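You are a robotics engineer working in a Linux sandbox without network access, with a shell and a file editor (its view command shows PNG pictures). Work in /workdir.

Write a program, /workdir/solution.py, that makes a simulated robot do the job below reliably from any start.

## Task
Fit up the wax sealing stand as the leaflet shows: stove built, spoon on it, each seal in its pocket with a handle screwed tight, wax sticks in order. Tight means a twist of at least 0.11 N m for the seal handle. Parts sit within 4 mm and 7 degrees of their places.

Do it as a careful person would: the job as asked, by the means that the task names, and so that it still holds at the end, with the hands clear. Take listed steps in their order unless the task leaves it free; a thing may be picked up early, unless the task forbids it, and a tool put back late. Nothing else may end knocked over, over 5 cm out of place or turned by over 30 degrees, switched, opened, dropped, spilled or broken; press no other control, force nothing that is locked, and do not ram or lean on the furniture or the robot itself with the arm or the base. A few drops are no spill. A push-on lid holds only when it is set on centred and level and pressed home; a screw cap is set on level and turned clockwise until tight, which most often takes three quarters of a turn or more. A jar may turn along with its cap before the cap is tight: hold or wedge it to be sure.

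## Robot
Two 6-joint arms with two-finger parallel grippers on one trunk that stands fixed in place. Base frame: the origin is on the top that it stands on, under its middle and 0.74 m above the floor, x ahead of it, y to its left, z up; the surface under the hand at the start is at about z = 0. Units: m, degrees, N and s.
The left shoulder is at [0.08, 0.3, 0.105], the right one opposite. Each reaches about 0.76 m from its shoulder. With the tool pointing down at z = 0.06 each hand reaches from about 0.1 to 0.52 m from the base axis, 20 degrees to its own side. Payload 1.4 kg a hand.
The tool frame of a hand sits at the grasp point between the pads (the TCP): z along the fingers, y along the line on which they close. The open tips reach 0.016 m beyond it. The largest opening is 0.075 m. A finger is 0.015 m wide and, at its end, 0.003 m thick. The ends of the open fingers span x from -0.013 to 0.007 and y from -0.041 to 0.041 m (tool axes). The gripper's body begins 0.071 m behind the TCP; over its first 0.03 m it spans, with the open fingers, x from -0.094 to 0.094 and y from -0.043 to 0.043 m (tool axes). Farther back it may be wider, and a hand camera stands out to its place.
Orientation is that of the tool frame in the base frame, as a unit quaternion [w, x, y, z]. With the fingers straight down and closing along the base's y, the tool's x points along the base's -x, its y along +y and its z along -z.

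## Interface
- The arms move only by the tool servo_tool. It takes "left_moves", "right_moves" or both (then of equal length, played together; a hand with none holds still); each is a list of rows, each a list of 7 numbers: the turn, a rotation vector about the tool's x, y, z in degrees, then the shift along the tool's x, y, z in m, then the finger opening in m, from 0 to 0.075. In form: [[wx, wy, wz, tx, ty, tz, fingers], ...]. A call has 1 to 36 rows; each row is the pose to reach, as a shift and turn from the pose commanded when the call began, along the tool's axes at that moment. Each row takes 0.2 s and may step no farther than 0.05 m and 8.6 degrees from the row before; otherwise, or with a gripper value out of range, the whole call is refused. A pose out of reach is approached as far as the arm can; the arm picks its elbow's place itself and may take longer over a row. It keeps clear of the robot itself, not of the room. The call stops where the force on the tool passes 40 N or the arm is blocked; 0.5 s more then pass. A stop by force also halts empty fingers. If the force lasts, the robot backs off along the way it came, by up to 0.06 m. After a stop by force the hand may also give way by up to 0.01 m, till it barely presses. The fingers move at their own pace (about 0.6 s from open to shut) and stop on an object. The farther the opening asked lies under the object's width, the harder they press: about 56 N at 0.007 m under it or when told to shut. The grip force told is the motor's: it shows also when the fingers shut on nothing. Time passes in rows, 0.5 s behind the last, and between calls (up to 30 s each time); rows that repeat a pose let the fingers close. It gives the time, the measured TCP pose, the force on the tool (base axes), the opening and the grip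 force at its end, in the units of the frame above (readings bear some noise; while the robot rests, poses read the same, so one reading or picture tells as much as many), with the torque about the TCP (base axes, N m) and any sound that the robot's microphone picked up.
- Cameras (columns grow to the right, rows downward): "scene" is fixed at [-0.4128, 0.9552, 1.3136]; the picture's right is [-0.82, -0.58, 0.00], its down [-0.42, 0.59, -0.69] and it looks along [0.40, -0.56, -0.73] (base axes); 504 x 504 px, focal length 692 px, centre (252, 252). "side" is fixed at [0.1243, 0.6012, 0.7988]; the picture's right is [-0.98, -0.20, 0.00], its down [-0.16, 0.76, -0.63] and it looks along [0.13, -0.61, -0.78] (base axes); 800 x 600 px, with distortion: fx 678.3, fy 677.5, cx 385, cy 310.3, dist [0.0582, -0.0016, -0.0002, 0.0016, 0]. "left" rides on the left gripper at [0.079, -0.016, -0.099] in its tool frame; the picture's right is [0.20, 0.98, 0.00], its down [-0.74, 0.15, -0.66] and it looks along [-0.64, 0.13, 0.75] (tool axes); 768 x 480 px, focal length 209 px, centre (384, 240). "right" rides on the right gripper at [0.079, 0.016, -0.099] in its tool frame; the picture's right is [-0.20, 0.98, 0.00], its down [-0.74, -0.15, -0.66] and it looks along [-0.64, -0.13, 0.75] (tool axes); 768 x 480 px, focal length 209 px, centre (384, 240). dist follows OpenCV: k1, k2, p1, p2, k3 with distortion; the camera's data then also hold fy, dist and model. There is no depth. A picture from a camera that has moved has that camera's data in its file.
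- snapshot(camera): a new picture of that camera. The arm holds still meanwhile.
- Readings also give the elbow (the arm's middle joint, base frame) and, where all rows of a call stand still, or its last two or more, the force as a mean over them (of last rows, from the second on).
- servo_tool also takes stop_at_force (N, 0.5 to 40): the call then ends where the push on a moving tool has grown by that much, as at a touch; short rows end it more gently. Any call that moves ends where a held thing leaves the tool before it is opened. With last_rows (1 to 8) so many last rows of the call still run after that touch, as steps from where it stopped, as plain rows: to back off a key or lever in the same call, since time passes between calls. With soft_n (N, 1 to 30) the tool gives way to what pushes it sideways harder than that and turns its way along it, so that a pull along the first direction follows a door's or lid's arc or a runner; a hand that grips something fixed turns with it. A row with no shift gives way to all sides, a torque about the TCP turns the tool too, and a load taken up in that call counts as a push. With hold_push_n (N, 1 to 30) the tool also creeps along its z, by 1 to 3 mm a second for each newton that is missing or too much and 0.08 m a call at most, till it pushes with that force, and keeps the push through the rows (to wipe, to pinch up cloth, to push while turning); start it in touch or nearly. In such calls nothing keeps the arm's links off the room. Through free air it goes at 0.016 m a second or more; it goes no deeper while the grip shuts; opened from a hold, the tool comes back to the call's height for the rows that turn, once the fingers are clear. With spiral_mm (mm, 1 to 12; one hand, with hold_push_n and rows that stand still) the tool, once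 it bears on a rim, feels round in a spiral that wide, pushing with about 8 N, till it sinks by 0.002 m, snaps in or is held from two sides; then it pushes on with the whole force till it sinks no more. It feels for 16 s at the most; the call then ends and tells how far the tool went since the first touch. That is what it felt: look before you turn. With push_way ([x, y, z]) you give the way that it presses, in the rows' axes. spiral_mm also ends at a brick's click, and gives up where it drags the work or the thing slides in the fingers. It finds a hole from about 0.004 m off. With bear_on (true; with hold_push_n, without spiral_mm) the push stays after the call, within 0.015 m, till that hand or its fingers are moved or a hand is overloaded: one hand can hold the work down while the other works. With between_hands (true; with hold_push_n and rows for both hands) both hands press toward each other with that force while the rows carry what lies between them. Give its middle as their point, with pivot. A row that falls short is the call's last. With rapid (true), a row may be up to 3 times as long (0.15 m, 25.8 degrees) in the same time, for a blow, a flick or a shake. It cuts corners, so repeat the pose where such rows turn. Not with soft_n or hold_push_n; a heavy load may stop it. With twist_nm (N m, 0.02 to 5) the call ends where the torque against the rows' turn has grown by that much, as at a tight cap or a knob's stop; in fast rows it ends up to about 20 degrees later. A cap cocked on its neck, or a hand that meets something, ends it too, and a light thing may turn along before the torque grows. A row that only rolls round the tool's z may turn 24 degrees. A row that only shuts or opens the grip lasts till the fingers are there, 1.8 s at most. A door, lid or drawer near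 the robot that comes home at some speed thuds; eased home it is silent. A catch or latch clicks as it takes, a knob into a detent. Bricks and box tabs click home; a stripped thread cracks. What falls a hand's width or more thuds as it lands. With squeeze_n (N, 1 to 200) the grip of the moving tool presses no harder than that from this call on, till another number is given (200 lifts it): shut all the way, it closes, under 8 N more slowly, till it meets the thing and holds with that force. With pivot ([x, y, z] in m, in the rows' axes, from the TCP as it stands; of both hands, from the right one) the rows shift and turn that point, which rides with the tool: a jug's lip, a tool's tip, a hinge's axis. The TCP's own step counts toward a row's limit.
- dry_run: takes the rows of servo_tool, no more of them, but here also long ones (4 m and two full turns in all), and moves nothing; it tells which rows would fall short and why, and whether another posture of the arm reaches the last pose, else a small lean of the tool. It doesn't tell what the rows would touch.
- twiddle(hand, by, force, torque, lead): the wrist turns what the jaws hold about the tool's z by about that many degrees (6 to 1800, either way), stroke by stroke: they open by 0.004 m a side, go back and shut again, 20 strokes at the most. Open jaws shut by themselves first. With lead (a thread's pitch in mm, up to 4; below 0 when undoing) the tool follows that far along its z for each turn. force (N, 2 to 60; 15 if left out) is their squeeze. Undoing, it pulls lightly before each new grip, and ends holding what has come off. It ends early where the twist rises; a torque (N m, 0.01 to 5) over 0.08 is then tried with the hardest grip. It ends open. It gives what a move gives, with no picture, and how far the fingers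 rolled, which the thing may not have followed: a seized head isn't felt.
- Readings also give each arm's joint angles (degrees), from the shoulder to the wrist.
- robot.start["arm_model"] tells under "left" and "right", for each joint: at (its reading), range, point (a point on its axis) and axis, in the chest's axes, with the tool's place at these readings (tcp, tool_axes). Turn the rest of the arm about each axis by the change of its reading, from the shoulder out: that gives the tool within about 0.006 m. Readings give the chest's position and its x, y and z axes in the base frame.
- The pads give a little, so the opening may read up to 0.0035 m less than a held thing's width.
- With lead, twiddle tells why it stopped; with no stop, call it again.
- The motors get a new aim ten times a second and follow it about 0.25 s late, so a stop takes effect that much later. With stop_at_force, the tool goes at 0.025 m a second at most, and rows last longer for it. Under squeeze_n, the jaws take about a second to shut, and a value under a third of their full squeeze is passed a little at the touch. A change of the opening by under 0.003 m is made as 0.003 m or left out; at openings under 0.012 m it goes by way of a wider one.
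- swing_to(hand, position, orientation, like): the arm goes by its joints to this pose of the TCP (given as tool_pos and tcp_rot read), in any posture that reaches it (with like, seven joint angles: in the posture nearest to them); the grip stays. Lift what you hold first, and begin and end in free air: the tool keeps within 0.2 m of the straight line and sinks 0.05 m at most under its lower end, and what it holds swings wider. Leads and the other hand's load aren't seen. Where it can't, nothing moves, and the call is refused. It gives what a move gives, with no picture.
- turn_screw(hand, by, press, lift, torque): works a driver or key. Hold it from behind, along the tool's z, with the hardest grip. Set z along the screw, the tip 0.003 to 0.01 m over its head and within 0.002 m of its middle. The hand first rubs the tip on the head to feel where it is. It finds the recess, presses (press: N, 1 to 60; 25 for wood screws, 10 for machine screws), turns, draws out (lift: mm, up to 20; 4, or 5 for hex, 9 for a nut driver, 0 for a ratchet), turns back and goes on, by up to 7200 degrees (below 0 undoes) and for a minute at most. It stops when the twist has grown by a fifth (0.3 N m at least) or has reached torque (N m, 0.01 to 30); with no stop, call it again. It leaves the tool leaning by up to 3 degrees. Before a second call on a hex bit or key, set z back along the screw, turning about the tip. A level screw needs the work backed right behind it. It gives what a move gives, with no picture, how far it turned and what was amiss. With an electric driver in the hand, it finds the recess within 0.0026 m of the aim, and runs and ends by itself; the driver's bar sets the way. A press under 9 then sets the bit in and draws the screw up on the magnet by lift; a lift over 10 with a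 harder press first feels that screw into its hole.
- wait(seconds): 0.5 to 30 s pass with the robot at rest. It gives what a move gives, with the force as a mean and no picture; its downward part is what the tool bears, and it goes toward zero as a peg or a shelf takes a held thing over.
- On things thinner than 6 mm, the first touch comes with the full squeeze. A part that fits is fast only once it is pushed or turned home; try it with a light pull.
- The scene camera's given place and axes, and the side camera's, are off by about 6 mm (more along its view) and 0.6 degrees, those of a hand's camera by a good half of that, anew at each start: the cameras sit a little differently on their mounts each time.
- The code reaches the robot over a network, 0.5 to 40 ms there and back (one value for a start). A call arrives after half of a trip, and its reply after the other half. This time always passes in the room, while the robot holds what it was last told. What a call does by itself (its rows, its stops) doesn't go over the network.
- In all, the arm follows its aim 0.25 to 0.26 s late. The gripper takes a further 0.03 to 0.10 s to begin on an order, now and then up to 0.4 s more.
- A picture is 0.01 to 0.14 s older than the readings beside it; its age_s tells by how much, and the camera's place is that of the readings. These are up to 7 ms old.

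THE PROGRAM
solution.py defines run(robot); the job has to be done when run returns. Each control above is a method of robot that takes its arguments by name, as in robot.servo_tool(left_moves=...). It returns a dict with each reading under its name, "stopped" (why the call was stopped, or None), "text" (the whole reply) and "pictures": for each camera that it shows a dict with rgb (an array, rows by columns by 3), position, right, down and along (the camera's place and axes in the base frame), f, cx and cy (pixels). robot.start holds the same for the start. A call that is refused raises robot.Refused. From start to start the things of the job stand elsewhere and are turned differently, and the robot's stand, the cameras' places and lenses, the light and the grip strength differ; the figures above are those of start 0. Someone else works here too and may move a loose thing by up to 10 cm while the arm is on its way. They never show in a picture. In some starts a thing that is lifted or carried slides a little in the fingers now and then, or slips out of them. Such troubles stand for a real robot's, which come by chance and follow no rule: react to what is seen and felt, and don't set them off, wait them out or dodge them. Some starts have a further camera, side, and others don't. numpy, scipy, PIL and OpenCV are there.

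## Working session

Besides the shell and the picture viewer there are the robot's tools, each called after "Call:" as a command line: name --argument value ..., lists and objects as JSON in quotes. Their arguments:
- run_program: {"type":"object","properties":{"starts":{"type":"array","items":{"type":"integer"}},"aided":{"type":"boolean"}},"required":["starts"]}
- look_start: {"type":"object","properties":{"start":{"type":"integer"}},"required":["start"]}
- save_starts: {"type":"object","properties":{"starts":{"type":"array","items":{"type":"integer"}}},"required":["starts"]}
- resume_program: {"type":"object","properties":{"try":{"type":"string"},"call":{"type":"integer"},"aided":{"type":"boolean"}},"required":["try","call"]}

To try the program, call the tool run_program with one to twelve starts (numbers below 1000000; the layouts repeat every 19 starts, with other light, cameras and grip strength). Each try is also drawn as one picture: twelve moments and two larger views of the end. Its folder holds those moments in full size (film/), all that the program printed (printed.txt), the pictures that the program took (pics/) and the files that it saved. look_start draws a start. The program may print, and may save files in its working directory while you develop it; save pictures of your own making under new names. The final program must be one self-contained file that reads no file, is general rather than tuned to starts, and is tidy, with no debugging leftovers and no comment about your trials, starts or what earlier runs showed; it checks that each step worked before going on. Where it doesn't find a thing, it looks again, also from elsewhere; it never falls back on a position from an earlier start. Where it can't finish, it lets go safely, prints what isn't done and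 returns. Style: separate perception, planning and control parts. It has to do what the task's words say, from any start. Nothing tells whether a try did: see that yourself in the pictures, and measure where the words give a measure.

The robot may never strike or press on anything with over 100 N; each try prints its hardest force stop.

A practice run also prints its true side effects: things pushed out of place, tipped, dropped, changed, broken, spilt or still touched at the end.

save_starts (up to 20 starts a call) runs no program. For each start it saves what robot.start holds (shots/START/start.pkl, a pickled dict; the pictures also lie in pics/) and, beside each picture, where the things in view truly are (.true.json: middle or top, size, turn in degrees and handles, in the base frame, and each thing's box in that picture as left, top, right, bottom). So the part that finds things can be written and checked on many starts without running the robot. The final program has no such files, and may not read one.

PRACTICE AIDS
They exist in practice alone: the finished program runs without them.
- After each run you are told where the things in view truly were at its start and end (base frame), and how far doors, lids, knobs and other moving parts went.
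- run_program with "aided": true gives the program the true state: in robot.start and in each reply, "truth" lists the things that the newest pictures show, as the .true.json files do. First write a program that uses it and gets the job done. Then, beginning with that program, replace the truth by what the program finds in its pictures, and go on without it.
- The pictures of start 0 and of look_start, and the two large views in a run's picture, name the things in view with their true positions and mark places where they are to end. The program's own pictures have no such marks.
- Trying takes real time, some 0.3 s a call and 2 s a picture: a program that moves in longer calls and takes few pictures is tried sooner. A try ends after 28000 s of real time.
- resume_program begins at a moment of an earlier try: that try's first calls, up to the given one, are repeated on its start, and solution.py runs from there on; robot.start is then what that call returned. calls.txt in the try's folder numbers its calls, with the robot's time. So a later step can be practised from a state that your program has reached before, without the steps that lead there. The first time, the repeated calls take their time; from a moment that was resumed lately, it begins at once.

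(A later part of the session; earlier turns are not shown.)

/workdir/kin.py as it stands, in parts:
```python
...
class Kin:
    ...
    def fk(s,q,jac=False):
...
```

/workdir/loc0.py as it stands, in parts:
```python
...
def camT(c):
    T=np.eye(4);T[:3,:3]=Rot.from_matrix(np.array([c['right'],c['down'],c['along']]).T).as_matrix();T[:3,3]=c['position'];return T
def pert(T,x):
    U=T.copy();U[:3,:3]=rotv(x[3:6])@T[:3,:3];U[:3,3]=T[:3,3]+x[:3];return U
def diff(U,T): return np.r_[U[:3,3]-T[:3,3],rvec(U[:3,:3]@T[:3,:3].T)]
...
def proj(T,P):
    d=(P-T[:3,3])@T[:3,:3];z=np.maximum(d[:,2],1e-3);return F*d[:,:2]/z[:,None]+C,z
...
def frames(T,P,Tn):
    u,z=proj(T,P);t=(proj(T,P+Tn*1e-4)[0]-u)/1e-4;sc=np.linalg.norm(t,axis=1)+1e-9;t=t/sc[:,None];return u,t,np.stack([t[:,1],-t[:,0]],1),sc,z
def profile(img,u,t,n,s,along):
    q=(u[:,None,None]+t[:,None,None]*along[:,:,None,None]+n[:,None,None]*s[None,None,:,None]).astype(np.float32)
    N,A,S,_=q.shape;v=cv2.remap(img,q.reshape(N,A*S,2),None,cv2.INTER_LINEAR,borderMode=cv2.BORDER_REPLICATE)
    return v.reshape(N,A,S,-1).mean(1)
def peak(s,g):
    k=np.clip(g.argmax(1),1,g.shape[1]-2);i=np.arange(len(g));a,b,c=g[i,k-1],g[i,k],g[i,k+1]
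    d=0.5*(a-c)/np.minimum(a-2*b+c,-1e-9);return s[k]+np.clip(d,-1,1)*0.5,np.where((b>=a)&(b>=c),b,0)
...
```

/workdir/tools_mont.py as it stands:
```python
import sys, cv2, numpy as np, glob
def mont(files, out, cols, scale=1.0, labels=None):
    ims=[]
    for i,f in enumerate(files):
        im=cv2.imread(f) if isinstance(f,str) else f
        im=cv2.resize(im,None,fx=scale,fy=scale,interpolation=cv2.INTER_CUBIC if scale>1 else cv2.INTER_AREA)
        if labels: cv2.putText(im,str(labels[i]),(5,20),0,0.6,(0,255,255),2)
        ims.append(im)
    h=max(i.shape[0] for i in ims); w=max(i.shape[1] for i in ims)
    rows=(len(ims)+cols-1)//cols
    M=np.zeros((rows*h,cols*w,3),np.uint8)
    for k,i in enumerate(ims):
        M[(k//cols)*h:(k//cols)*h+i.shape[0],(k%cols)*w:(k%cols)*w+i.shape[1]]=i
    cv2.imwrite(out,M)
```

```bash
cd /workdir; cat > errm.py <<'E'
from loc0 import *
from kin import Kin
np.set_printoptions(linewidth=200,suppress=True,precision=2)
def skew(v): return np.array([[0,-v[2],v[1]],[v[2],0,-v[0]],[-v[1],v[0],0]])
def feats(K,o):
    q=np.radians(o['q']);T,J,P=K.fk(q,True);c=o['T0'][:3,3]+o['S'];A=J[3:].T
    Jc=np.vstack([np.cross(A,c-P).T,A.T]);R=o['T0'][:3,:3]
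    M=np.block([[R,np.zeros((3,3))],[np.zeros((3,3)),R]])
    # masses: (first joint index that carries it .. , mass, place)
    body=T[:3,3]+T[:3,:3]@[-.043,0,-.10]
    ms=[(1,1.4,(P[1]+P[2])/2),(2,1.0,(P[2]+P[3])/2),(3,.45,(P[3]+P[4])/2),(4,.4,P[5]),(5,.6,body)]
    tau=np.array([sum(A[i]@np.cross(p-P[i],[0,0,-9.81*m]) for k,m,p in ms if k>=i) for i in range(6)])
    return Jc,M,tau,c
if __name__=='__main__':
  for run in ['005_start0','005_start1','005_start6','005_start14']:
    am,out=pickle.load(open(f'tmp/loc_{run}.pkl','rb'))
    for h in ('left','right'):
        K=Kin(am[h]);O=[o for o in out if o['h']==h and sum(v[0] for v in o['st'].values())>90]
        Fs=[feats(K,o) for o in O];Y=np.array([diff(o['T'],o['T0']) for o in O])
        W=np.array([1/.0007]*3+[1/.004]*3)
        for name in ['off','off+tau','off+tau+sign','+base']:
            X=[];pr=[.03]*6+[.003]*3+[.006]*3
            if 'tau' in name or name=='+base': pr+=[.01]*6
            if 'sign' in name or name=='+base': pr+=[.02]*6
            if name=='+base': pr+=[.003]*3+[.005]*3
            for Jc,M,tau,c in Fs:
                x=[Jc,M]
                if 'tau' in name or name=='+base': x.append(Jc*tau)
                if 'sign' in name or name=='+base': x.append(Jc*np.tanh(tau/.05))
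                if name=='+base': x.append(np.block([[np.eye(3),-skew(c-K.pt[0])],[np.zeros((3,3)),np.eye(3)]]))
                X.append(np.hstack(x))
            X=np.array(X);w=np.ones(len(O))
            for it in range(5):
                A=(X*W[None,:,None]*w[:,None,None]).reshape(-1,X.shape[2]);b=(Y*W*w[:,None]).ravel()
                th=np.linalg.solve(A.T@A+np.diag(1/np.array(pr)**2),A.T@b);E=Y-X@th;w=1/np.sqrt(1+((E*W)**2).mean(1)/4)
            print(run,h,len(O),name,'rms mm',1.48*np.median(np.abs(E[:,:3]),0)*1e3,'deg',np.degrees(1.48*np.median(np.abs(E[:,3:]),0)),'max',np.abs(E[:,:3]).max()*1e3)
            if name=='off+tau+sign': print('    off',np.degrees(th[:6]),'mount',th[6:9]*1e3,np.degrees(th[9:12]),'\n    tau',np.degrees(th[12:18]),'sign',np.degrees(th[18:24]))
E
sleep 20; python3 errm.py
```

```text
005_start0 left 36 off rms mm [1.64 1.67 2.15] deg [0.2  0.26 0.19] max 2.981750507314549
005_start0 left 36 off+tau rms mm [1.29 0.99 1.13] deg [0.25 0.44 0.18] max 2.7885180622713697
005_start0 left 36 off+tau+sign rms mm [1.28 1.   1.13] deg [0.26 0.44 0.17] max 2.77591157175309
    off [ 1.1  -1.22  0.59 -1.46  1.7   2.25] mount [2.57 1.24 2.43] [-0.41  0.09 -0.13] 
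    tau [0.   0.16 0.06 0.11 0.46 0.01] sign [ 0.   -0.54  0.26 -0.07 -0.01  0.72]
005_start0 left 36 +base rms mm [0.74 0.47 0.56] deg [0.09 0.12 0.21] max 1.437208256562973
005_start0 right 36 off rms mm [1.41 2.01 1.26] deg [0.43 0.27 0.2 ] max 19.847985758031975
005_start0 right 36 off+tau rms mm [1.02 2.05 0.46] deg [0.44 0.22 0.21] max 19.9824476530292
005_start0 right 36 off+tau+sign rms mm [1.15 2.15 0.46] deg [0.43 0.22 0.21] max 20.008805617283105
    off [ 0.34 -0.74  0.83 -0.48  0.74  1.73] mount [ 1.61 -2.75 -6.25] [0.   0.06 0.09] 
    tau [ 0.    0.07 -0.18  0.66 -0.1   0.01] sign [ 0.   -0.33  0.37  0.19  0.16  1.03]
005_start0 right 36 +base rms mm [0.4  0.48 0.24] deg [0.08 0.11 0.17] max 19.877334758133163
005_start1 left 34 off rms mm [2.71 5.98 4.29] deg [0.43 0.68 0.24] max 18.098342137374534
005_start1 left 34 off+tau rms mm [1.94 5.45 2.23] deg [0.5  0.69 0.25] max 18.1337650427299
005_start1 left 34 off+tau+sign rms mm [1.94 5.57 2.34] deg [0.43 0.71 0.31] max 18.058188897061658
    off [ 0.69 -3.    3.06 -2.43  0.15 -0.43] mount [-1.02  0.11 -5.84] [-0.99 -0.47 -0.34] 
    tau [ 0.    0.29 -0.52  1.15  0.34  0.01] sign [ 0.   -0.09  1.36 -0.88  0.17  0.57]
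005_start1 left 34 +base rms mm [0.51 0.9  0.76] deg [0.19 0.19 0.22] max 20.057648051430206
005_start1 right 26 off rms mm [1.96 2.21 1.22] deg [0.39 0.29 0.19] max 32.51554652064125
005_start1 right 26 off+tau rms mm [2.14 2.15 1.04] deg [0.29 0.22 0.19] max 32.21543098967663
005_start1 right 26 off+tau+sign rms mm [2.05 2.21 1.04] deg [0.31 0.19 0.19] max 32.118929399936114
    off [-0.51 -1.76 -0.1  -1.4  -0.27  5.09] mount [-0.98  4.83  2.42] [-0.12 -0.09  0.25] 
    tau [0.   0.14 0.36 0.3  0.07 0.  ] sign [ 0.   -0.78 -0.04  0.1   0.01  0.23]
005_start1 right 26 +base rms mm [0.99 1.09 0.26] deg [0.2  0.18 0.22] max 32.98050706935579
005_start6 left 36 off rms mm [1.86 1.23 1.55] deg [0.31 0.23 0.19] max 3.972514589540833
005_start6 left 36 off+tau rms mm [1.55 1.12 0.95] deg [0.18 0.33 0.2 ] max 2.992595165355746
005_start6 left 36 off+tau+sign rms mm [1.6  1.11 0.94] deg [0.16 0.29 0.2 ] max 3.0122874809899014
    off [ 1.27 -0.59 -0.37 -0.37  2.24  1.48] mount [ 0.77 -2.09  3.44] [-0.55  0.09 -0.  ] 
    tau [0.   0.11 0.08 0.37 0.31 0.01] sign [ 0.   -0.26 -0.16 -0.3   0.22  0.71]
005_start6 left 36 +base rms mm [0.96 0.63 0.48] deg [0.09 0.17 0.16] max 1.5541577996256388
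005_start6 right 36 off rms mm [1.26 2.1  1.08] deg [0.54 0.27 0.23] max 3.1964731621367015
005_start6 right 36 off+tau rms mm [0.99 2.12 0.76] deg [0.52 0.23 0.23] max 3.605609200940857
005_start6 right 36 off+tau+sign rms mm [0.96 2.05 0.74] deg [0.54 0.27 0.22] max 3.498358832537093
    off [-0.24 -0.72  1.59 -0.93 -0.35  0.86] mount [-1.16 -0.62  0.98] [-0.24 -0.35 -0.22] 
    tau [ 0.    0.03 -0.3   0.72  0.36 -0.  ] sign [ 0.   -0.32  0.7   0.17  0.16 -0.28]
005_start6 right 36 +base rms mm [0.61 0.56 0.32] deg [0.14 0.14 0.26] max 1.424239567488737
005_start14 left 36 off rms mm [1.35 1.94 3.28] deg [0.48 0.27 0.29] max 5.246227725505902
005_start14 left 36 off+tau rms mm [0.83 1.53 1.84] deg [0.3  0.47 0.27] max 4.023665507471719
005_start14 left 36 off+tau+sign rms mm [0.76 1.56 1.8 ] deg [0.25 0.48 0.29] max 3.9630016590046813
    off [-0.02 -1.58  1.07 -1.03 -1.59  0.03] mount [-1.39 -1.28  0.24] [-0.27 -0.01  0.07] 
    tau [ 0.    0.2  -0.02  0.56  0.6   0.01] sign [ 0.   -0.7   0.48 -0.48  0.15  0.91]
005_start14 left 36 +base rms mm [0.74 0.88 0.45] deg [0.17 0.18 0.16] max 2.0470904922077744
005_start14 right 34 off rms mm [1.19 2.94 1.28] deg [0.44 0.24 0.19] max 7.444687531568079
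005_start14 right 34 off+tau rms mm [1.1  2.62 0.9 ] deg [0.38 0.27 0.17] max 8.512739958130618
005_start14 right 34 off+tau+sign rms mm [1.06 2.44 0.89] deg [0.35 0.24 0.16] max 8.69946584453228
    off [ 1.59 -2.54  0.59 -1.42  2.05  0.42] mount [0.3  3.71 0.82] [0.21 0.44 0.3 ] 
    tau [0.   0.22 0.19 0.61 0.07 0.01] sign [ 0.   -1.13  0.26 -0.11  0.22  0.42]
005_start14 right 34 +base rms mm [0.51 0.63 0.21] deg [0.2  0.14 0.14] max 7.080300541698564
```

```bash
cd /workdir; cat > errm2.py <<'E'
from errm import *
for run in ['005_start0','005_start1','005_start6','005_start14']:
    am,out=pickle.load(open(f'tmp/loc_{run}.pkl','rb'))
    for h in ('left','right'):
        K=Kin(am[h]);O=[o for o in out if o['h']==h]
        prev=np.degrees(K.at)
        for o in O: o['dir']=np.tanh((o['q']-prev)/.5);prev=o['q']
        O=[o for o in O if sum(v[0] for v in o['st'].values())>90]
        Fs=[feats(K,o) for o in O];Y=np.array([diff(o['T'],o['T0']) for o in O])
        W=np.array([1/.0005]*3+[1/.003]*3)
        for name in ['base','dir','sign','len']:
            X=[];pr=[.03]*6+[.003]*3+[.006]*3+[.01]*6+[.01]*3+[.01]*3
            if name!='base': pr+=[.01]*6 if name!='len' else [.003]*2+[.02]*6
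            for o,(Jc,M,tau,c) in zip(O,Fs):
                x=[Jc,M,Jc*tau,np.block([[np.eye(3),-skew(c-K.pt[0])],[np.zeros((3,3)),np.eye(3)]])]
                if name=='dir': x.append(Jc*o['dir'])
                if name=='sign': x.append(Jc*np.tanh(tau/.03))
                if name=='len':
                    P=K.fk(np.radians(o['q']),True)[2];x.append(np.array([np.r_[(P[k+1]-P[k])/.26,0,0,0] for k in(1,2)]).T);x.append(Jc*(np.radians(o['q'])-K.at))
                X.append(np.hstack(x))
            X=np.array(X);w=np.ones(len(O))
            for it in range(25):
                A=(X*W[None,:,None]*w[:,None,None]).reshape(-1,X.shape[2]);b=(Y*W*w[:,None]).ravel()
                th=np.linalg.solve(A.T@A+np.diag(1/np.array(pr)**2),A.T@b);E=Y-X@th;w=1/(1+((E*W)**2).mean(1)/9)
            g=np.abs(E[:,:3]).max(1)<.005
            print(run,h,g.sum(),len(g),name,'rms',np.sqrt((E[g,:3]**2).mean(0))*1e3,np.degrees(np.sqrt((E[g,3:]**2).mean(0))), np.degrees(th[24:]) if name in('dir','sign') else (th[24:26]*1e3,th[26:]*100) if name=='len' else (th[18:21]*1e3,np.degrees(th[21:24]),np.degrees(th[:6]),np.degrees(th[12:18])))
E
python3 errm2.py | sed 's/array//g' | cut -c1-260
```

```text
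005_start0 left 36 36 base rms [0.62 0.53 0.38] [0.1  0.14 0.19] (([-4.17,  0.11, -1.5 ]), ([ 0.11, -0.73, -0.04]), ([ 0.36,  0.15, -0.39, -1.23,  1.25,  1.73]), ([0.  , 0.02, 0.06, 0.35, 0.78, 0.01]))
005_start0 left 36 36 dir rms [0.45 0.36 0.34] [0.09 0.11 0.09] [-0.16 -0.03 -0.03 -0.04 -0.16 -0.13]
005_start0 left 36 36 sign rms [0.62 0.53 0.38] [0.1  0.14 0.19] [ 0.    0.02 -0.04 -0.08  0.08  0.21]
005_start0 left 36 36 len rms [0.56 0.52 0.3 ] [0.1  0.12 0.16] (([-0.56, -2.43]), ([-0.06, -0.88,  0.07,  0.09, -0.72, -0.33]))
005_start0 right 35 36 base rms [0.53 0.53 0.57] [0.13 0.12 0.17] (([-2.22, -0.44, -0.23]), ([-0.05, -0.78,  0.02]), ([ 0.16, -0.06,  0.3 , -0.61,  0.51,  1.65]), ([ 0.  ,  0.05, -0.06,  0.76,  0.87,  0.02]))
005_start0 right 35 36 dir rms [0.42 0.38 0.58] [0.11 0.11 0.11] [-0.16 -0.03 -0.02 -0.07 -0.1  -0.08]
005_start0 right 35 36 sign rms [0.44 0.54 0.55] [0.13 0.1  0.17] [ 0.   -0.    0.01  0.17  0.09  0.44]
005_start0 right 35 36 len rms [0.49 0.54 0.54] [0.13 0.12 0.16] (([-1.61, -0.42]), ([-0.16, -0.15,  0.59, -0.09, -0.95, -0.29]))
005_start1 left 24 34 base rms [0.76 0.54 0.42] [0.14 0.19 0.2 ] (([-15.02,  -0.22,  -3.15]), ([ 0.54, -0.46,  0.02]), ([-0.21,  0.33, -0.39, -2.59, -0.8 , -1.09]), ([ 0.  ,  0.03, -0.15,  0.29,  0.57,  0.01]))
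005_start1 left 24 34 dir rms [0.53 0.49 0.35] [0.14 0.18 0.1 ] [-0.17 -0.02 -0.07 -0.02 -0.11 -0.1 ]
005_start1 left 24 34 sign rms [0.72 0.54 0.41] [0.11 0.13 0.2 ] [ 0.    0.3  -0.03 -0.3   0.16  0.38]
005_start1 left 24 34 len rms [0.6  0.45 0.34] [0.13 0.16 0.19] (([-1.1 , -1.27]), ([-0.44,  1.48, -0.04, -0.76, -0.64, -0.33]))
005_start1 right 19 26 base rms [0.68 1.45 1.15] [0.43 0.24 0.26] (([-1.59, -4.02, -4.88]), ([-0.2 , -0.84, -0.03]), ([-0.3 , -0.3 ,  0.25, -0.49, -0.78,  5.35]), ([ 0.  ,  0.05, -0.08,  0.66,  0.27,  0.  ]))
005_start1 right 18 26 dir rms [0.67 0.98 0.51] [0.23 0.15 0.19] [-0.13 -0.05 -0.04 -0.05 -0.04 -0.08]
005_start1 right 19 26 sign rms [0.71 1.43 1.16] [0.44 0.22 0.25] [ 0.   -0.02  0.05  0.14  0.09 -0.01]
005_start1 right 19 26 len rms [0.68 1.46 1.15] [0.44 0.22 0.26] (([-0.63,  1.11]), ([-0.15,  0.01,  0.36, -0.37, -0.67,  0.01]))
005_start6 left 36 36 base rms [0.71 0.61 0.4 ] [0.1  0.17 0.19] (([-5.07, -0.56, -2.44]), ([ 0.36, -0.76, -0.04]), ([ 0.37,  0.32, -0.76, -0.98,  1.6 ,  1.02]), ([ 0.  ,  0.01,  0.08,  0.23,  0.88, -0.  ]))
005_start6 left 36 36 dir rms [0.44 0.44 0.35] [0.09 0.15 0.1 ] [-0.19 -0.06 -0.05 -0.09 -0.13 -0.11]
005_start6 left 36 36 sign rms [0.71 0.61 0.4 ] [0.1  0.17 0.19] [ 0.    0.03 -0.08 -0.1   0.06 -0.11]
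005_start6 left 36 36 len rms [0.65 0.6  0.31] [0.08 0.13 0.19] (([-1.33, -2.51]), ([-0.21, -0.  ,  0.32, -0.75, -0.91, -0.25]))
005_start6 right 36 36 base rms [0.51 0.58 0.38] [0.19 0.13 0.2 ] (([-2.06, -0.26,  0.45]), ([-0.03, -0.88, -0.01]), ([-0.13,  0.39,  1.02, -1.05, -0.44,  0.98]), ([ 0.  ,  0.02, -0.12,  0.72,  0.83,  0.01]))
005_start6 right 36 36 dir rms [0.32 0.47 0.42] [0.17 0.11 0.09] [-0.18 -0.01 -0.03 -0.08 -0.13 -0.11]
005_start6 right 36 36 sign rms [0.44 0.58 0.37] [0.18 0.13 0.2 ] [0.   0.04 0.08 0.16 0.11 0.2 ]
005_start6 right 36 36 len rms [0.44 0.59 0.37] [0.19 0.12 0.16] (([-0.5 ,  0.58]), ([-0.02,  0.63, -0.35, -0.49, -0.57, -0.46]))
005_start14 left 36 36 base rms [0.87 0.66 0.36] [0.12 0.14 0.16] (([-3.62,  2.81, -6.9 ]), ([ 0.42, -1.47,  0.08]), ([-0.73,  0.68, -0.75, -0.65, -2.87, -0.32]), ([0.  , 0.01, 0.04, 0.32, 0.57, 0.01]))
005_start14 left 36 36 dir rms [0.59 0.48 0.27] [0.1  0.12 0.12] [-0.19 -0.04 -0.03 -0.04 -0.11 -0.16]
005_start14 left 36 36 sign rms [0.87 0.66 0.35] [0.12 0.14 0.16] [ 0.    0.07 -0.08 -0.07  0.03  0.37]
005_start14 left 36 36 len rms [0.8  0.64 0.28] [0.11 0.1  0.15] (([-2.6 , -2.81]), ([-0.24,  0.6 ,  0.78,  0.18, -0.43, -0.19]))
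005_start14 right 33 34 base rms [0.6  0.53 0.46] [0.11 0.13 0.15] (([-5.89,  3.58, -2.55]), ([-0.11, -0.81,  0.05]), ([ 0.48,  0.07, -0.3 , -1.07,  1.79, -0.58]), ([ 0.  ,  0.04, -0.04,  0.64,  0.87,  0.01]))
005_start14 right 33 34 dir rms [0.54 0.4  0.43] [0.11 0.13 0.07] [-0.13 -0.03 -0.01 -0.02 -0.11 -0.11]
005_start14 right 33 34 sign rms [0.53 0.53 0.44] [0.12 0.13 0.15] [ 0.    0.01 -0.01  0.13  0.05  0.28]
005_start14 right 33 34 len rms [0.51 0.52 0.4 ] [0.11 0.13 0.15] (([-1.9 , -0.52]), ([-0.15, -1.4 ,  0.2 ,  0.35, -1.23, -0.04]))
```

```bash
cd /workdir
cat > fing.py <<'E'
from loc0 import *
from scipy.optimize import least_squares
np.set_printoptions(linewidth=200,suppress=True,precision=2)
data=[]
for run in ['005_start0','005_start1','005_start6','005_start14']:
    L=pickle.load(open(f'runs/{run}/log.pkl','rb'));D={}
    for n,k,r in L:
        if n=='servo_tool': last=r
        if n=='snapshot' and k['camera']!='side':
            h=k['camera'];op=round(last[h+'_opening'],3)
            D.setdefault((h,op),[]).append(r['pictures'][h]['rgb'].astype(np.float32))
            Tt=np.eye(4);Tt[:3,3]=last[h+'_tool_pos'];Tt[:3,:3]=Rot.from_quat(last[h+'_tcp_rot'],scalar_first=True).as_matrix()
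            D.setdefault(h,[]).append(np.linalg.inv(Tt)@camT(r['pictures'][h]))
    for h in ('left','right'):
        M=np.mean(D[h],0);print(run,h,(M[:3,3]*1e3),np.round(M[:3,:3].T,4).tolist())
        M[:3,:3]=Rot.from_matrix(M[:3,:3]).as_matrix()
        for op in (.075,.04,.0):
            data.append(dict(cam=run+h,h=h,op=op,M=M,img=np.mean(D[(h,op)],0)))
pickle.dump(data,open('tmp/fing.pkl','wb'))
from tools_mont import mont
ims=[]
for d in data[15:18]:
    im=np.clip(d['img'][185:275,300:490,::-1]*1.5,0,255).astype(np.uint8);ims.append(im)
mont(ims,'tmp/m.png',1,5)
E
python3 fing.py
```

```text
005_start0 left [  79.14  -16.14 -100.  ] [[0.2026, 0.9793, 0.0005], [-0.7387, 0.1532, -0.6564], [-0.6428, 0.1326, 0.7544]]
005_start0 right [ 78.27  16.29 -98.22] [[-0.2032, 0.9791, 0.0004], [-0.7388, -0.1531, -0.6563], [-0.6426, -0.1336, 0.7545]]
005_start1 left [ 79.18 -16.39 -99.87] [[0.203, 0.9792, -0.0009], [-0.7373, 0.1523, -0.6582], [-0.6443, 0.1342, 0.7529]]
005_start1 right [ 78.5   16.95 -98.36] [[-0.2028, 0.9792, -0.0004], [-0.7372, -0.1529, -0.6582], [-0.6446, -0.1332, 0.7529]]
005_start6 left [ 79.12 -16.27 -99.75] [[0.202, 0.9794, 0.0006], [-0.7379, 0.1527, -0.6574], [-0.6439, 0.1323, 0.7536]]
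005_start6 right [ 78.58  16.4  -98.65] [[-0.2037, 0.979, 0.0004], [-0.738, -0.1533, -0.6572], [-0.6434, -0.1342, 0.7537]]
005_start14 left [ 78.74 -15.99 -99.84] [[0.2026, 0.9793, 0.0002], [-0.7389, 0.153, -0.6562], [-0.6426, 0.1328, 0.7546]]
005_start14 right [ 79.34  15.47 -98.54] [[-0.2033, 0.9791, -0.0003], [-0.7384, -0.1536, -0.6566], [-0.643, -0.1333, 0.7542]]
```

View /workdir/tmp/m.png

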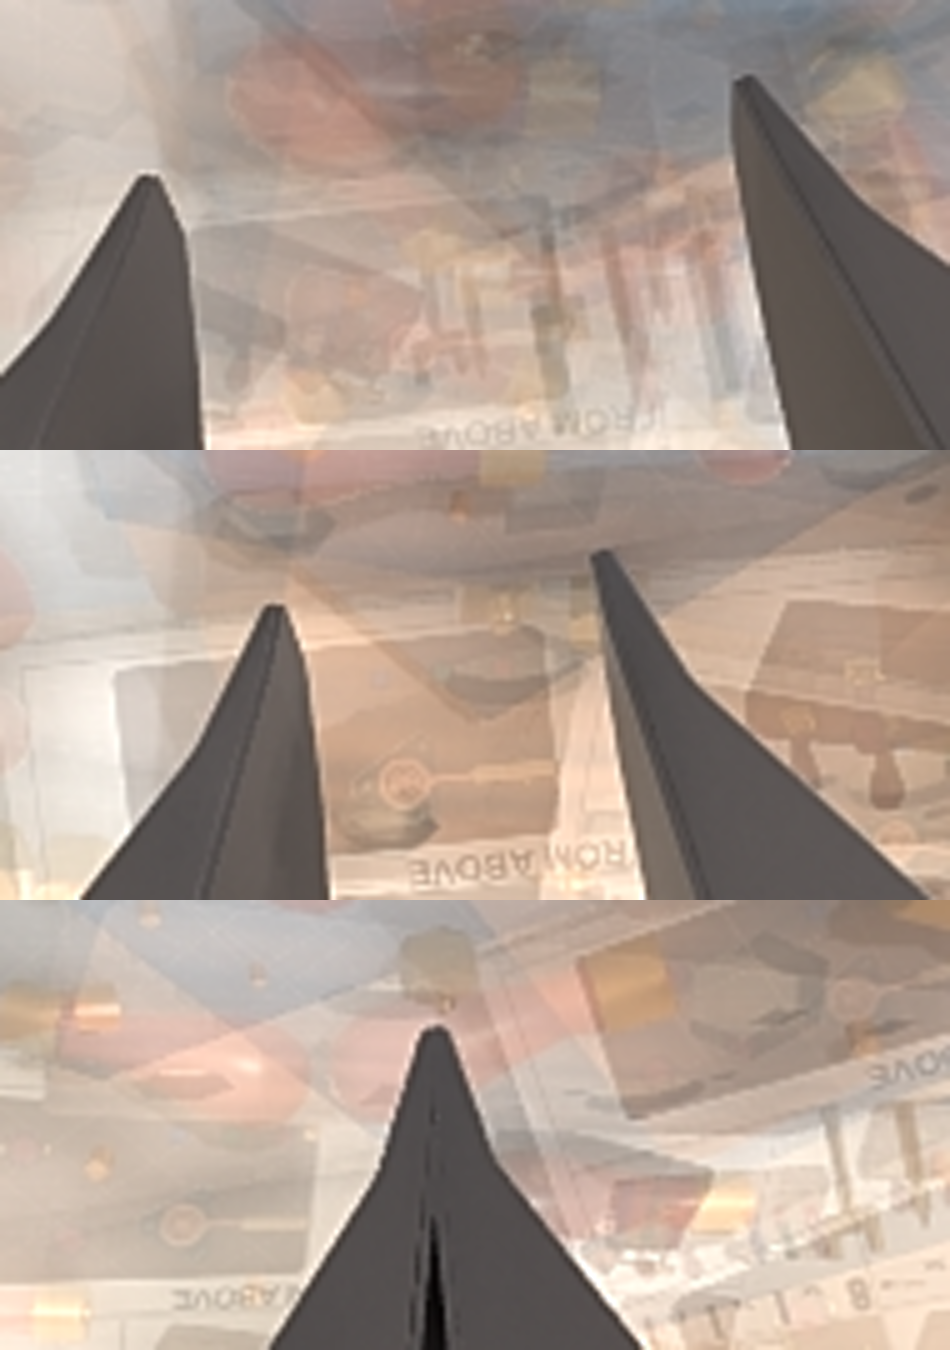

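```bash
cd /workdir; cat > fing2.py <<'E'
from loc0 import *
from scipy.optimize import least_squares
np.set_printoptions(linewidth=200,suppress=True,precision=2)
data=pickle.load(open('tmp/fing.pkl','rb'))
Ms={'left':[],'right':[]};starts=[]
for i in range(19):
    s=pickle.load(open(f'shots/{i}/start.pkl','rb'))
    for h in Ms:
        Tt=np.eye(4);Tt[:3,3]=s[h+'_tool_pos'];Tt[:3,:3]=Rot.from_quat(s[h+'_tcp_rot'],scalar_first=True).as_matrix()
        Ms[h].append(np.linalg.inv(Tt)@camT(s['pictures'][h]))
        starts.append(dict(cam=f's{i}{h}',h=h,op=.075,img=s['pictures'][h]['rgb'].astype(np.float32)))
M={}
for h in Ms:
    A=np.array(Ms[h]);print(h,A[:,:3,3].mean(0)*1e3,A[:,:3,3].std(0)*1e3,np.round(A.mean(0)[:3,:3].T,4).tolist());M[h]=A.mean(0);M[h][:3,:3]=Rot.from_matrix(M[h][:3,:3]).as_matrix()
def px(c): return (np.array(c)+.5)/5-.5+[300,185]
obs={'tipI':[(-1,.075,(158,176)),(1,.075,(733,82)),(-1,.04,(284,156)),(1,.04,(591,104))],
'tipO':[(-1,.075,(141,178)),(1,.075,(752,76)),(-1,.04,(267,155)),(1,.04,(610,101)),(-1,0,(423,131)),(1,0,(449,129))],
'kinkO':[(-1,.075,(50,322)),(1,.075,(866,208)),(-1,.04,(197,298)),(1,.04,(695,231)),(-1,0,(383,278)),(1,0,(496,265))],
'kinkI':[(-1,.075,(187,240)),(1,.075,(733,150)),(-1,.04,(306,215))]}
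def P3(v,g,op): return np.c_[v[:,0],g*(v[:,1]+op/2),v[:,2]]
def f(x):
    T=M['right'].copy();T[1,3]+=x[12];R=[]
    for k,(n,O) in enumerate(obs.items()):
        for g,op,c in O: R.append(proj(T,P3(x[None,3*k:3*k+3],g,op))[0][0]-px(c))
    return np.concatenate(R)
s=least_squares(f,np.zeros(13),x_scale=1e-3);print(s.x*1e3,np.abs(s.fun).max())
V=s.x[:12].reshape(4,3)
V=np.array([V[3]+[-.02,0,-.02],V[3],V[0],V[1],V[2],V[2]+[-.008,.012,-.02]])
def outline(V,g,op):
    Q=P3(V,g,op);P=[];T=[]
    for a,b,n in zip(Q[:-1],Q[1:],(8,4,2,7,8)):
        t=(np.arange(n)+1)/(n+1);P.append(a+(b-a)*t[:,None]);T.append(np.tile(g*(b-a)/np.linalg.norm(b-a),(n,1)))
    return np.vstack(P),np.vstack(T)
alld=[d for d in data]+starts
cams=sorted({d['cam'] for d in alld});off={c:np.zeros(6) for c in cams}
for d in alld: d['g']=cv2.GaussianBlur(d['img'],(0,0),.6)
def observe(d,r):
    T=pert(M[d['h']],off[d['cam']]);O=[]
    for g in(-1,1):
        P,Tn=outline(V,g,d['op']);u,t,n,sc,z=frames(T,P,Tn);s=np.arange(-r-1,r+1.01,.5)
        pr=profile(d['g'],u,t,n,s,np.tile([-.8,0,.8],(len(u),1)));gr=np.linalg.norm(pr[:,2:]-pr[:,:-2],axis=2);dd,b=peak(s[1:-1],gr)
        ok=b>6
        near=(g>0)==(d['h']=='right')
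        if d['op']<.01: ok[:14]=False
        O.append((u+n*dd[:,None],n,ok))
    return O
def res(V,d,o,x):
    T=pert(M[d['h']],x);return np.concatenate([((proj(T,outline(V,g,d['op'])[0])[0]-q)*n).sum(1)*ok for g,(q,n,ok) in zip((-1,1),o)])
ref=[d for d in alld if d['cam']=='005_start6right']
for r in (8,5,3,2):
    O=[observe(d,r) for d in ref];V0=V.copy()
    x=least_squares(lambda x:np.concatenate([res(V0+x[:18].reshape(6,3),d,o,np.r_[0,x[18],0,0,0,0]) for d,o in zip(ref,O)]+[x/.003]),np.zeros(19),x_scale=1e-3,loss='soft_l1').x
    V=V0+x[:18].reshape(6,3);off['005_start6right'][1]=x[18]
def fit_off(c,wide):
    ds=[d for d in alld if d['cam']==c]
    if wide:
        best=None
        for dx in np.arange(-.008,.0081,.002):
          for dy in np.arange(-.008,.0081,.002):
           for dz in (-.006,-.002,.002,.006):
            off[c]=np.array([dx,dy,dz,0,0,0]);d=ds[0];T=pert(M[d['h']],off[c]);sc=0
            for g in (-1,1):
                u,t,n,_,_=frames(T,*outline(V,g,d['op']));pr=profile(d['g'],u,t,n,np.array([-2.5,2.5]),np.zeros((len(u),1)));sc+=np.minimum(np.linalg.norm(pr[:,0]-pr[:,1],axis=1),40).sum()
            if best is None or sc>best[0]: best=(sc,off[c])
        off[c]=best[1]
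    for r in ((4,3,2) if wide else (2,)):
        O=[observe(d,r) for d in ds]
        off[c]=least_squares(lambda x:np.concatenate([res(V,d,o,x) for d,o in zip(ds,O)]+[x[:3]/.02,x[3:]/.012]),off[c],x_scale=1e-3,loss='cauchy',f_scale=.5).x
for c in cams: fit_off(c,True)
for it in range(6):
    mean=np.mean([off[c][[0,2]] for c in cams if c[0]=='s'],0);V[:,[0,2]]-=mean
    for c in cams: off[c][[0,2]]-=mean
    O=[observe(d,2) for d in alld];V0=V.copy()
    sol=least_squares(lambda x:np.concatenate([res(V0+x.reshape(6,3),d,o,off[d['cam']])*(1 if d['cam'][0]=='s' else 2) for d,o in zip(alld,O)]+[x/.003]),np.zeros(18),x_scale=1e-3,loss='cauchy',f_scale=.5);V=V0+sol.x.reshape(6,3)
    for c in cams: fit_off(c,False)
    print(np.median(np.abs(sol.fun[sol.fun!=0])),mean*1e3)
print(V*1e3)
for c in cams:
    if c[0]!='s' or c[1:-4].rstrip('r') in('0','1','6','14'): print(c,off[c][:3]*1e3,np.degrees(off[c][3:]))
print(np.std([off[c] for c in cams if c[0]=='s'],0)*1e3, np.mean([off[c] for c in cams if c[0]=='s'],0)*1e3)
E
OMP_NUM_THREADS=1 python3 fing2.py
```

```text
left [ 78.99 -16.18 -99.79] [0.41 0.22 0.19] [[0.2026, 0.9793, 0.0004], [-0.7384, 0.153, -0.6568], [-0.6432, 0.1328, 0.7541]]
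right [ 78.77  16.09 -98.51] [0.87 0.86 0.33] [[-0.2025, 0.9793, -0.0003], [-0.7389, -0.153, -0.6562], [-0.6427, -0.1327, 0.7546]]
[  7.02  -0.43  12.96   7.35   1.74  12.77   7.89   6.34 -14.83  -3.18  -0.58  12.84  -3.36] 1.5948362596349739
0.16345391240419893 [ 0.41 -1.46]
0.17127026435330525 [-0.   -0.02]
0.16468030584007343 [-0.01 -0.05]
0.17038147024278105 [-0.06  0.08]
0.14591264978195118 [0.14 0.08]
0.1458856868820811 [-0.15 -0.1 ]
[[-23.6   -0.11  -5.92]
 [ -5.09  -0.16  16.23]
 [  5.12   0.08  16.88]
 [  7.05   1.86  15.59]
 [  7.78   6.29 -12.69]
 [  8.24  15.75 -36.31]]
005_start0left [-3.4   4.32  4.35] [0.54 0.08 0.14]
005_start0right [ 4.04  1.17 -3.26] [-0.54  0.4  -0.44]
005_start14left [-1.29  0.03  2.94] [0.48 0.74 0.27]
005_start14right [-0.63  0.64 -2.67] [-0.93  0.22 -0.26]
005_start1left [-1.49  0.53  2.88] [ 0.77 -0.03  0.58]
005_start1right [-4.25 -3.36 -0.42] [-0.36 -0.18  0.06]
005_start6left [-3.49  3.63  5.2 ] [ 0.6   0.42 -0.01]
005_start6right [-0.36 -3.6   1.59] [ 0.13  0.08 -0.57]
s0left [-3.34  3.98  4.51] [ 0.54 -0.03 -0.04]
s0right [ 4.61  1.51 -3.23] [-0.43  0.15 -0.38]
s14left [-1.4  -0.02  2.67] [0.61 0.75 0.09]
s14right [-0.39  0.93 -2.5 ] [-0.88  0.02 -0.14]
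s1left [-0.95 -0.48  3.29] [ 0.53 -0.49  0.21]
s1right [-4.04 -2.91 -0.36] [-0.25 -0.3   0.23]
s6left [-3.15  3.75  5.32] [ 0.69  0.24 -0.02]
s6right [-0.73 -3.85  2.02] [ 0.02  0.08 -0.53]
[2.35 2.39 3.46 8.72 3.95 3.47] [-0.07 -0.33 -0.03  0.62  1.17  0.1 ]
```

```bash
cd /workdir; sed -i 's|x\[3:\]/.012|x[3:]/.0005|' fing2.py; cat >> fing2.py <<'E'
for h in('left','right'):
    A=np.array([off[c][:3]+M[h][:3,3] for c in cams if c[0]=='s' and c.endswith(h)]);print(h,A.mean(0)*1e3,A.std(0)*1e3)
for d,o in list(zip(alld,O))[12:18]: print(d['cam'],d['op'],np.round(res(V,d,o,off[d['cam']]),1))
E
OMP_NUM_THREADS=1 python3 fing2.py | tail -45
```

```text
right [ 78.77  16.09 -98.51] [0.87 0.86 0.33] [[-0.2025, 0.9793, -0.0003], [-0.7389, -0.153, -0.6562], [-0.6427, -0.1327, 0.7546]]
[  7.02  -0.43  12.96   7.35   1.74  12.77   7.89   6.34 -14.83  -3.18  -0.58  12.84  -3.36] 1.5948362596349739
0.2600679037683177 [ 0.3  -0.89]
0.2503506047266408 [ 0.05 -0.24]
0.2384524574399915 [-0.02  0.09]
0.22469613312035303 [-0.02 -0.02]
0.22294478290147834 [-0.02  0.02]
0.22149066947663226 [-0.03  0.02]
[[-22.63  -0.43  -6.93]
 [ -3.54  -0.86  13.92]
 [  6.46  -0.47  14.89]
 [  7.53   1.68  14.15]
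 [  7.6    6.38 -12.53]
 [  7.74  16.34 -36.51]]
005_start0left [-3.35  3.68  4.52] [ 0.24 -0.   -0.  ]
005_start0right [ 4.36  2.66 -2.37] [-0.  0. -0.]
005_start14left [-0.42 -1.02  4.13] [0. 0. 0.]
005_start14right [-0.54  1.74 -2.03] [-0.43  0.   -0.  ]
005_start1left [-1.93 -1.06  3.14] [ 0.24 -0.    0.  ]
005_start1right [-4.6  -2.98 -0.43] [-0. -0.  0.]
005_start6left [-2.95  3.32  5.81] [ 0.34  0.   -0.  ]
005_start6right [-0.51 -2.01  1.82] [ 0.6  -0.   -0.01]
s0left [-3.41  3.33  4.46] [ 0.01 -0.   -0.  ]
s0right [ 4.62  2.8  -2.94] [ 0.  0. -0.]
s14left [-0.4  -1.04  3.83] [ 0.  0. -0.]
s14right [-0.5   2.49 -2.16] [-0.01 -0.    0.  ]
s1left [-1.78 -1.6   2.63] [ 0. -0. -0.]
s1right [-4.4  -2.99 -0.86] [-0. -0.  0.]
s6left [-2.73  2.77  5.67] [ 0.01  0.   -0.  ]
s6right [-0.75 -3.01  1.53] [ 0.01  0.   -0.  ]
[2.37 2.49 3.46 0.06 0.01 0.04] [-0.02 -0.39  0.03  0.01 -0.   -0.  ]
left [ 78.81 -16.47 -98.68] [2.25 2.58 3.33]
right [ 78.91  15.59 -99.57] [2.47 2.4  3.25]
005_start6left 0.075 [ 0.2 -0.1 -0.3 -0.3 -0.1 -0.2 -0.3 -0.4 -0.2 -0.3 -0.3  0.4 -0.2  0.   0.4  0.4  0.4  0.3  0.3  0.2  0.2  0.  -0.  -0.1 -0.   0.  -0.1 -0.  -0.  -0.1 -0.1 -0.3 -0.4 -0.3 -0.2 -0.1 -0.  -0.1 -0.1
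 -0.1 -0.2  0.1  0.1  0.6  0.5  0.5  0.5  0.6  0.4  0.5  0.   0.2  0.1  0.1  0.1  0.2  0.1  0.1]
005_start6left 0.04 [ 0.7  0.6  0.5  0.4  0.4  0.6  0.7  0.9  1.1  1.   0.7  0.7 -0.2 -0.2 -0.5 -0.6 -0.5 -0.6 -0.4 -0.5 -0.5 -0.6 -0.6 -0.6 -0.6 -0.6 -0.8 -0.7 -0.7  0.8  0.6  0.6  0.5  0.7  0.6  0.7  0.7  0.5  0.5
  0.6  0.6  0.1  0.1 -0.1 -0.2 -0.2 -0.4 -0.2 -0.3 -0.3 -0.5 -0.5 -0.6 -0.4 -0.7 -0.6 -0.6 -0.6]
005_start6left 0.0 [ 0.  -0.   0.  -0.   0.  -0.   0.  -0.   0.   0.  -0.  -0.  -0.  -0.   0.4  0.3  0.3  0.3  0.1  0.6  0.4  0.4  0.3  0.3  0.3  0.4  0.2  0.2  0.3  0.   0.   0.   0.   0.   0.  -0.  -0.  -0.  -0.
 -0.  -0.  -0.  -0.   0.6  0.5  0.5  0.6  0.4  0.3  0.4  0.2 -0.2  0.  -0.   0.1  0.   0.  -0. ]
005_start6right 0.075 [ 0.3  0.1 -0.2 -0.3 -0.  -0.2  0.1 -0.1 -0.  -0.1 -0.1 -0.1 -0.3 -0.3 -0.1 -0.1 -0.1 -0.  -0.  -0.   0.  -0.  -0.  -0.1 -0.  -0.  -0.   0.   0.  -0.1 -0.2 -0.2 -0.2 -0.2 -0.2 -0.3 -0.3 -0.4 -0.5
 -0.5 -0.4  0.3  0.2  0.3  0.3  0.4  0.3  0.3  0.2  0.3  0.4  0.4  0.4  0.3  0.4  0.4  0.5  0.5]
005_start6right 0.04 [ 0.7  0.4  0.1  0.4  0.1  0.4  0.5  0.5  0.2  0.2  0.2  0.3 -0.   0.  -0.4 -0.4 -0.4 -0.4 -0.4 -0.4 -0.4 -0.3 -0.3 -0.3 -0.3 -0.2 -0.3 -0.2 -0.2  0.5  0.4  0.2  0.1  0.3  0.5  0.5  0.   1.5  1.4
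  0.9  0.7  0.1  0.1 -0.4 -0.5 -0.5 -0.6 -0.8 -0.8 -0.9 -0.5 -0.4 -0.5 -0.4 -0.5 -0.5 -0.4 -0.5]
005_start6right 0.0 [-0.   0.   0.   0.   0.   0.  -0.  -0.  -0.  -0.  -0.  -0.  -0.   0.   0.3  0.4  0.4  0.5  0.5  0.5  0.5  0.6  0.6  0.7  0.6  0.7  0.6  0.7  0.7  0.  -0.   0.  -0.   0.  -0.  -0.  -0.   0.   0.
  0.  -0.  -0.  -0.  -0.1 -0.2 -0.2 -0.2 -0.3 -0.3 -0.1  0.1  0.1  0.  -0.   0.   0.   0.   0. ]
```

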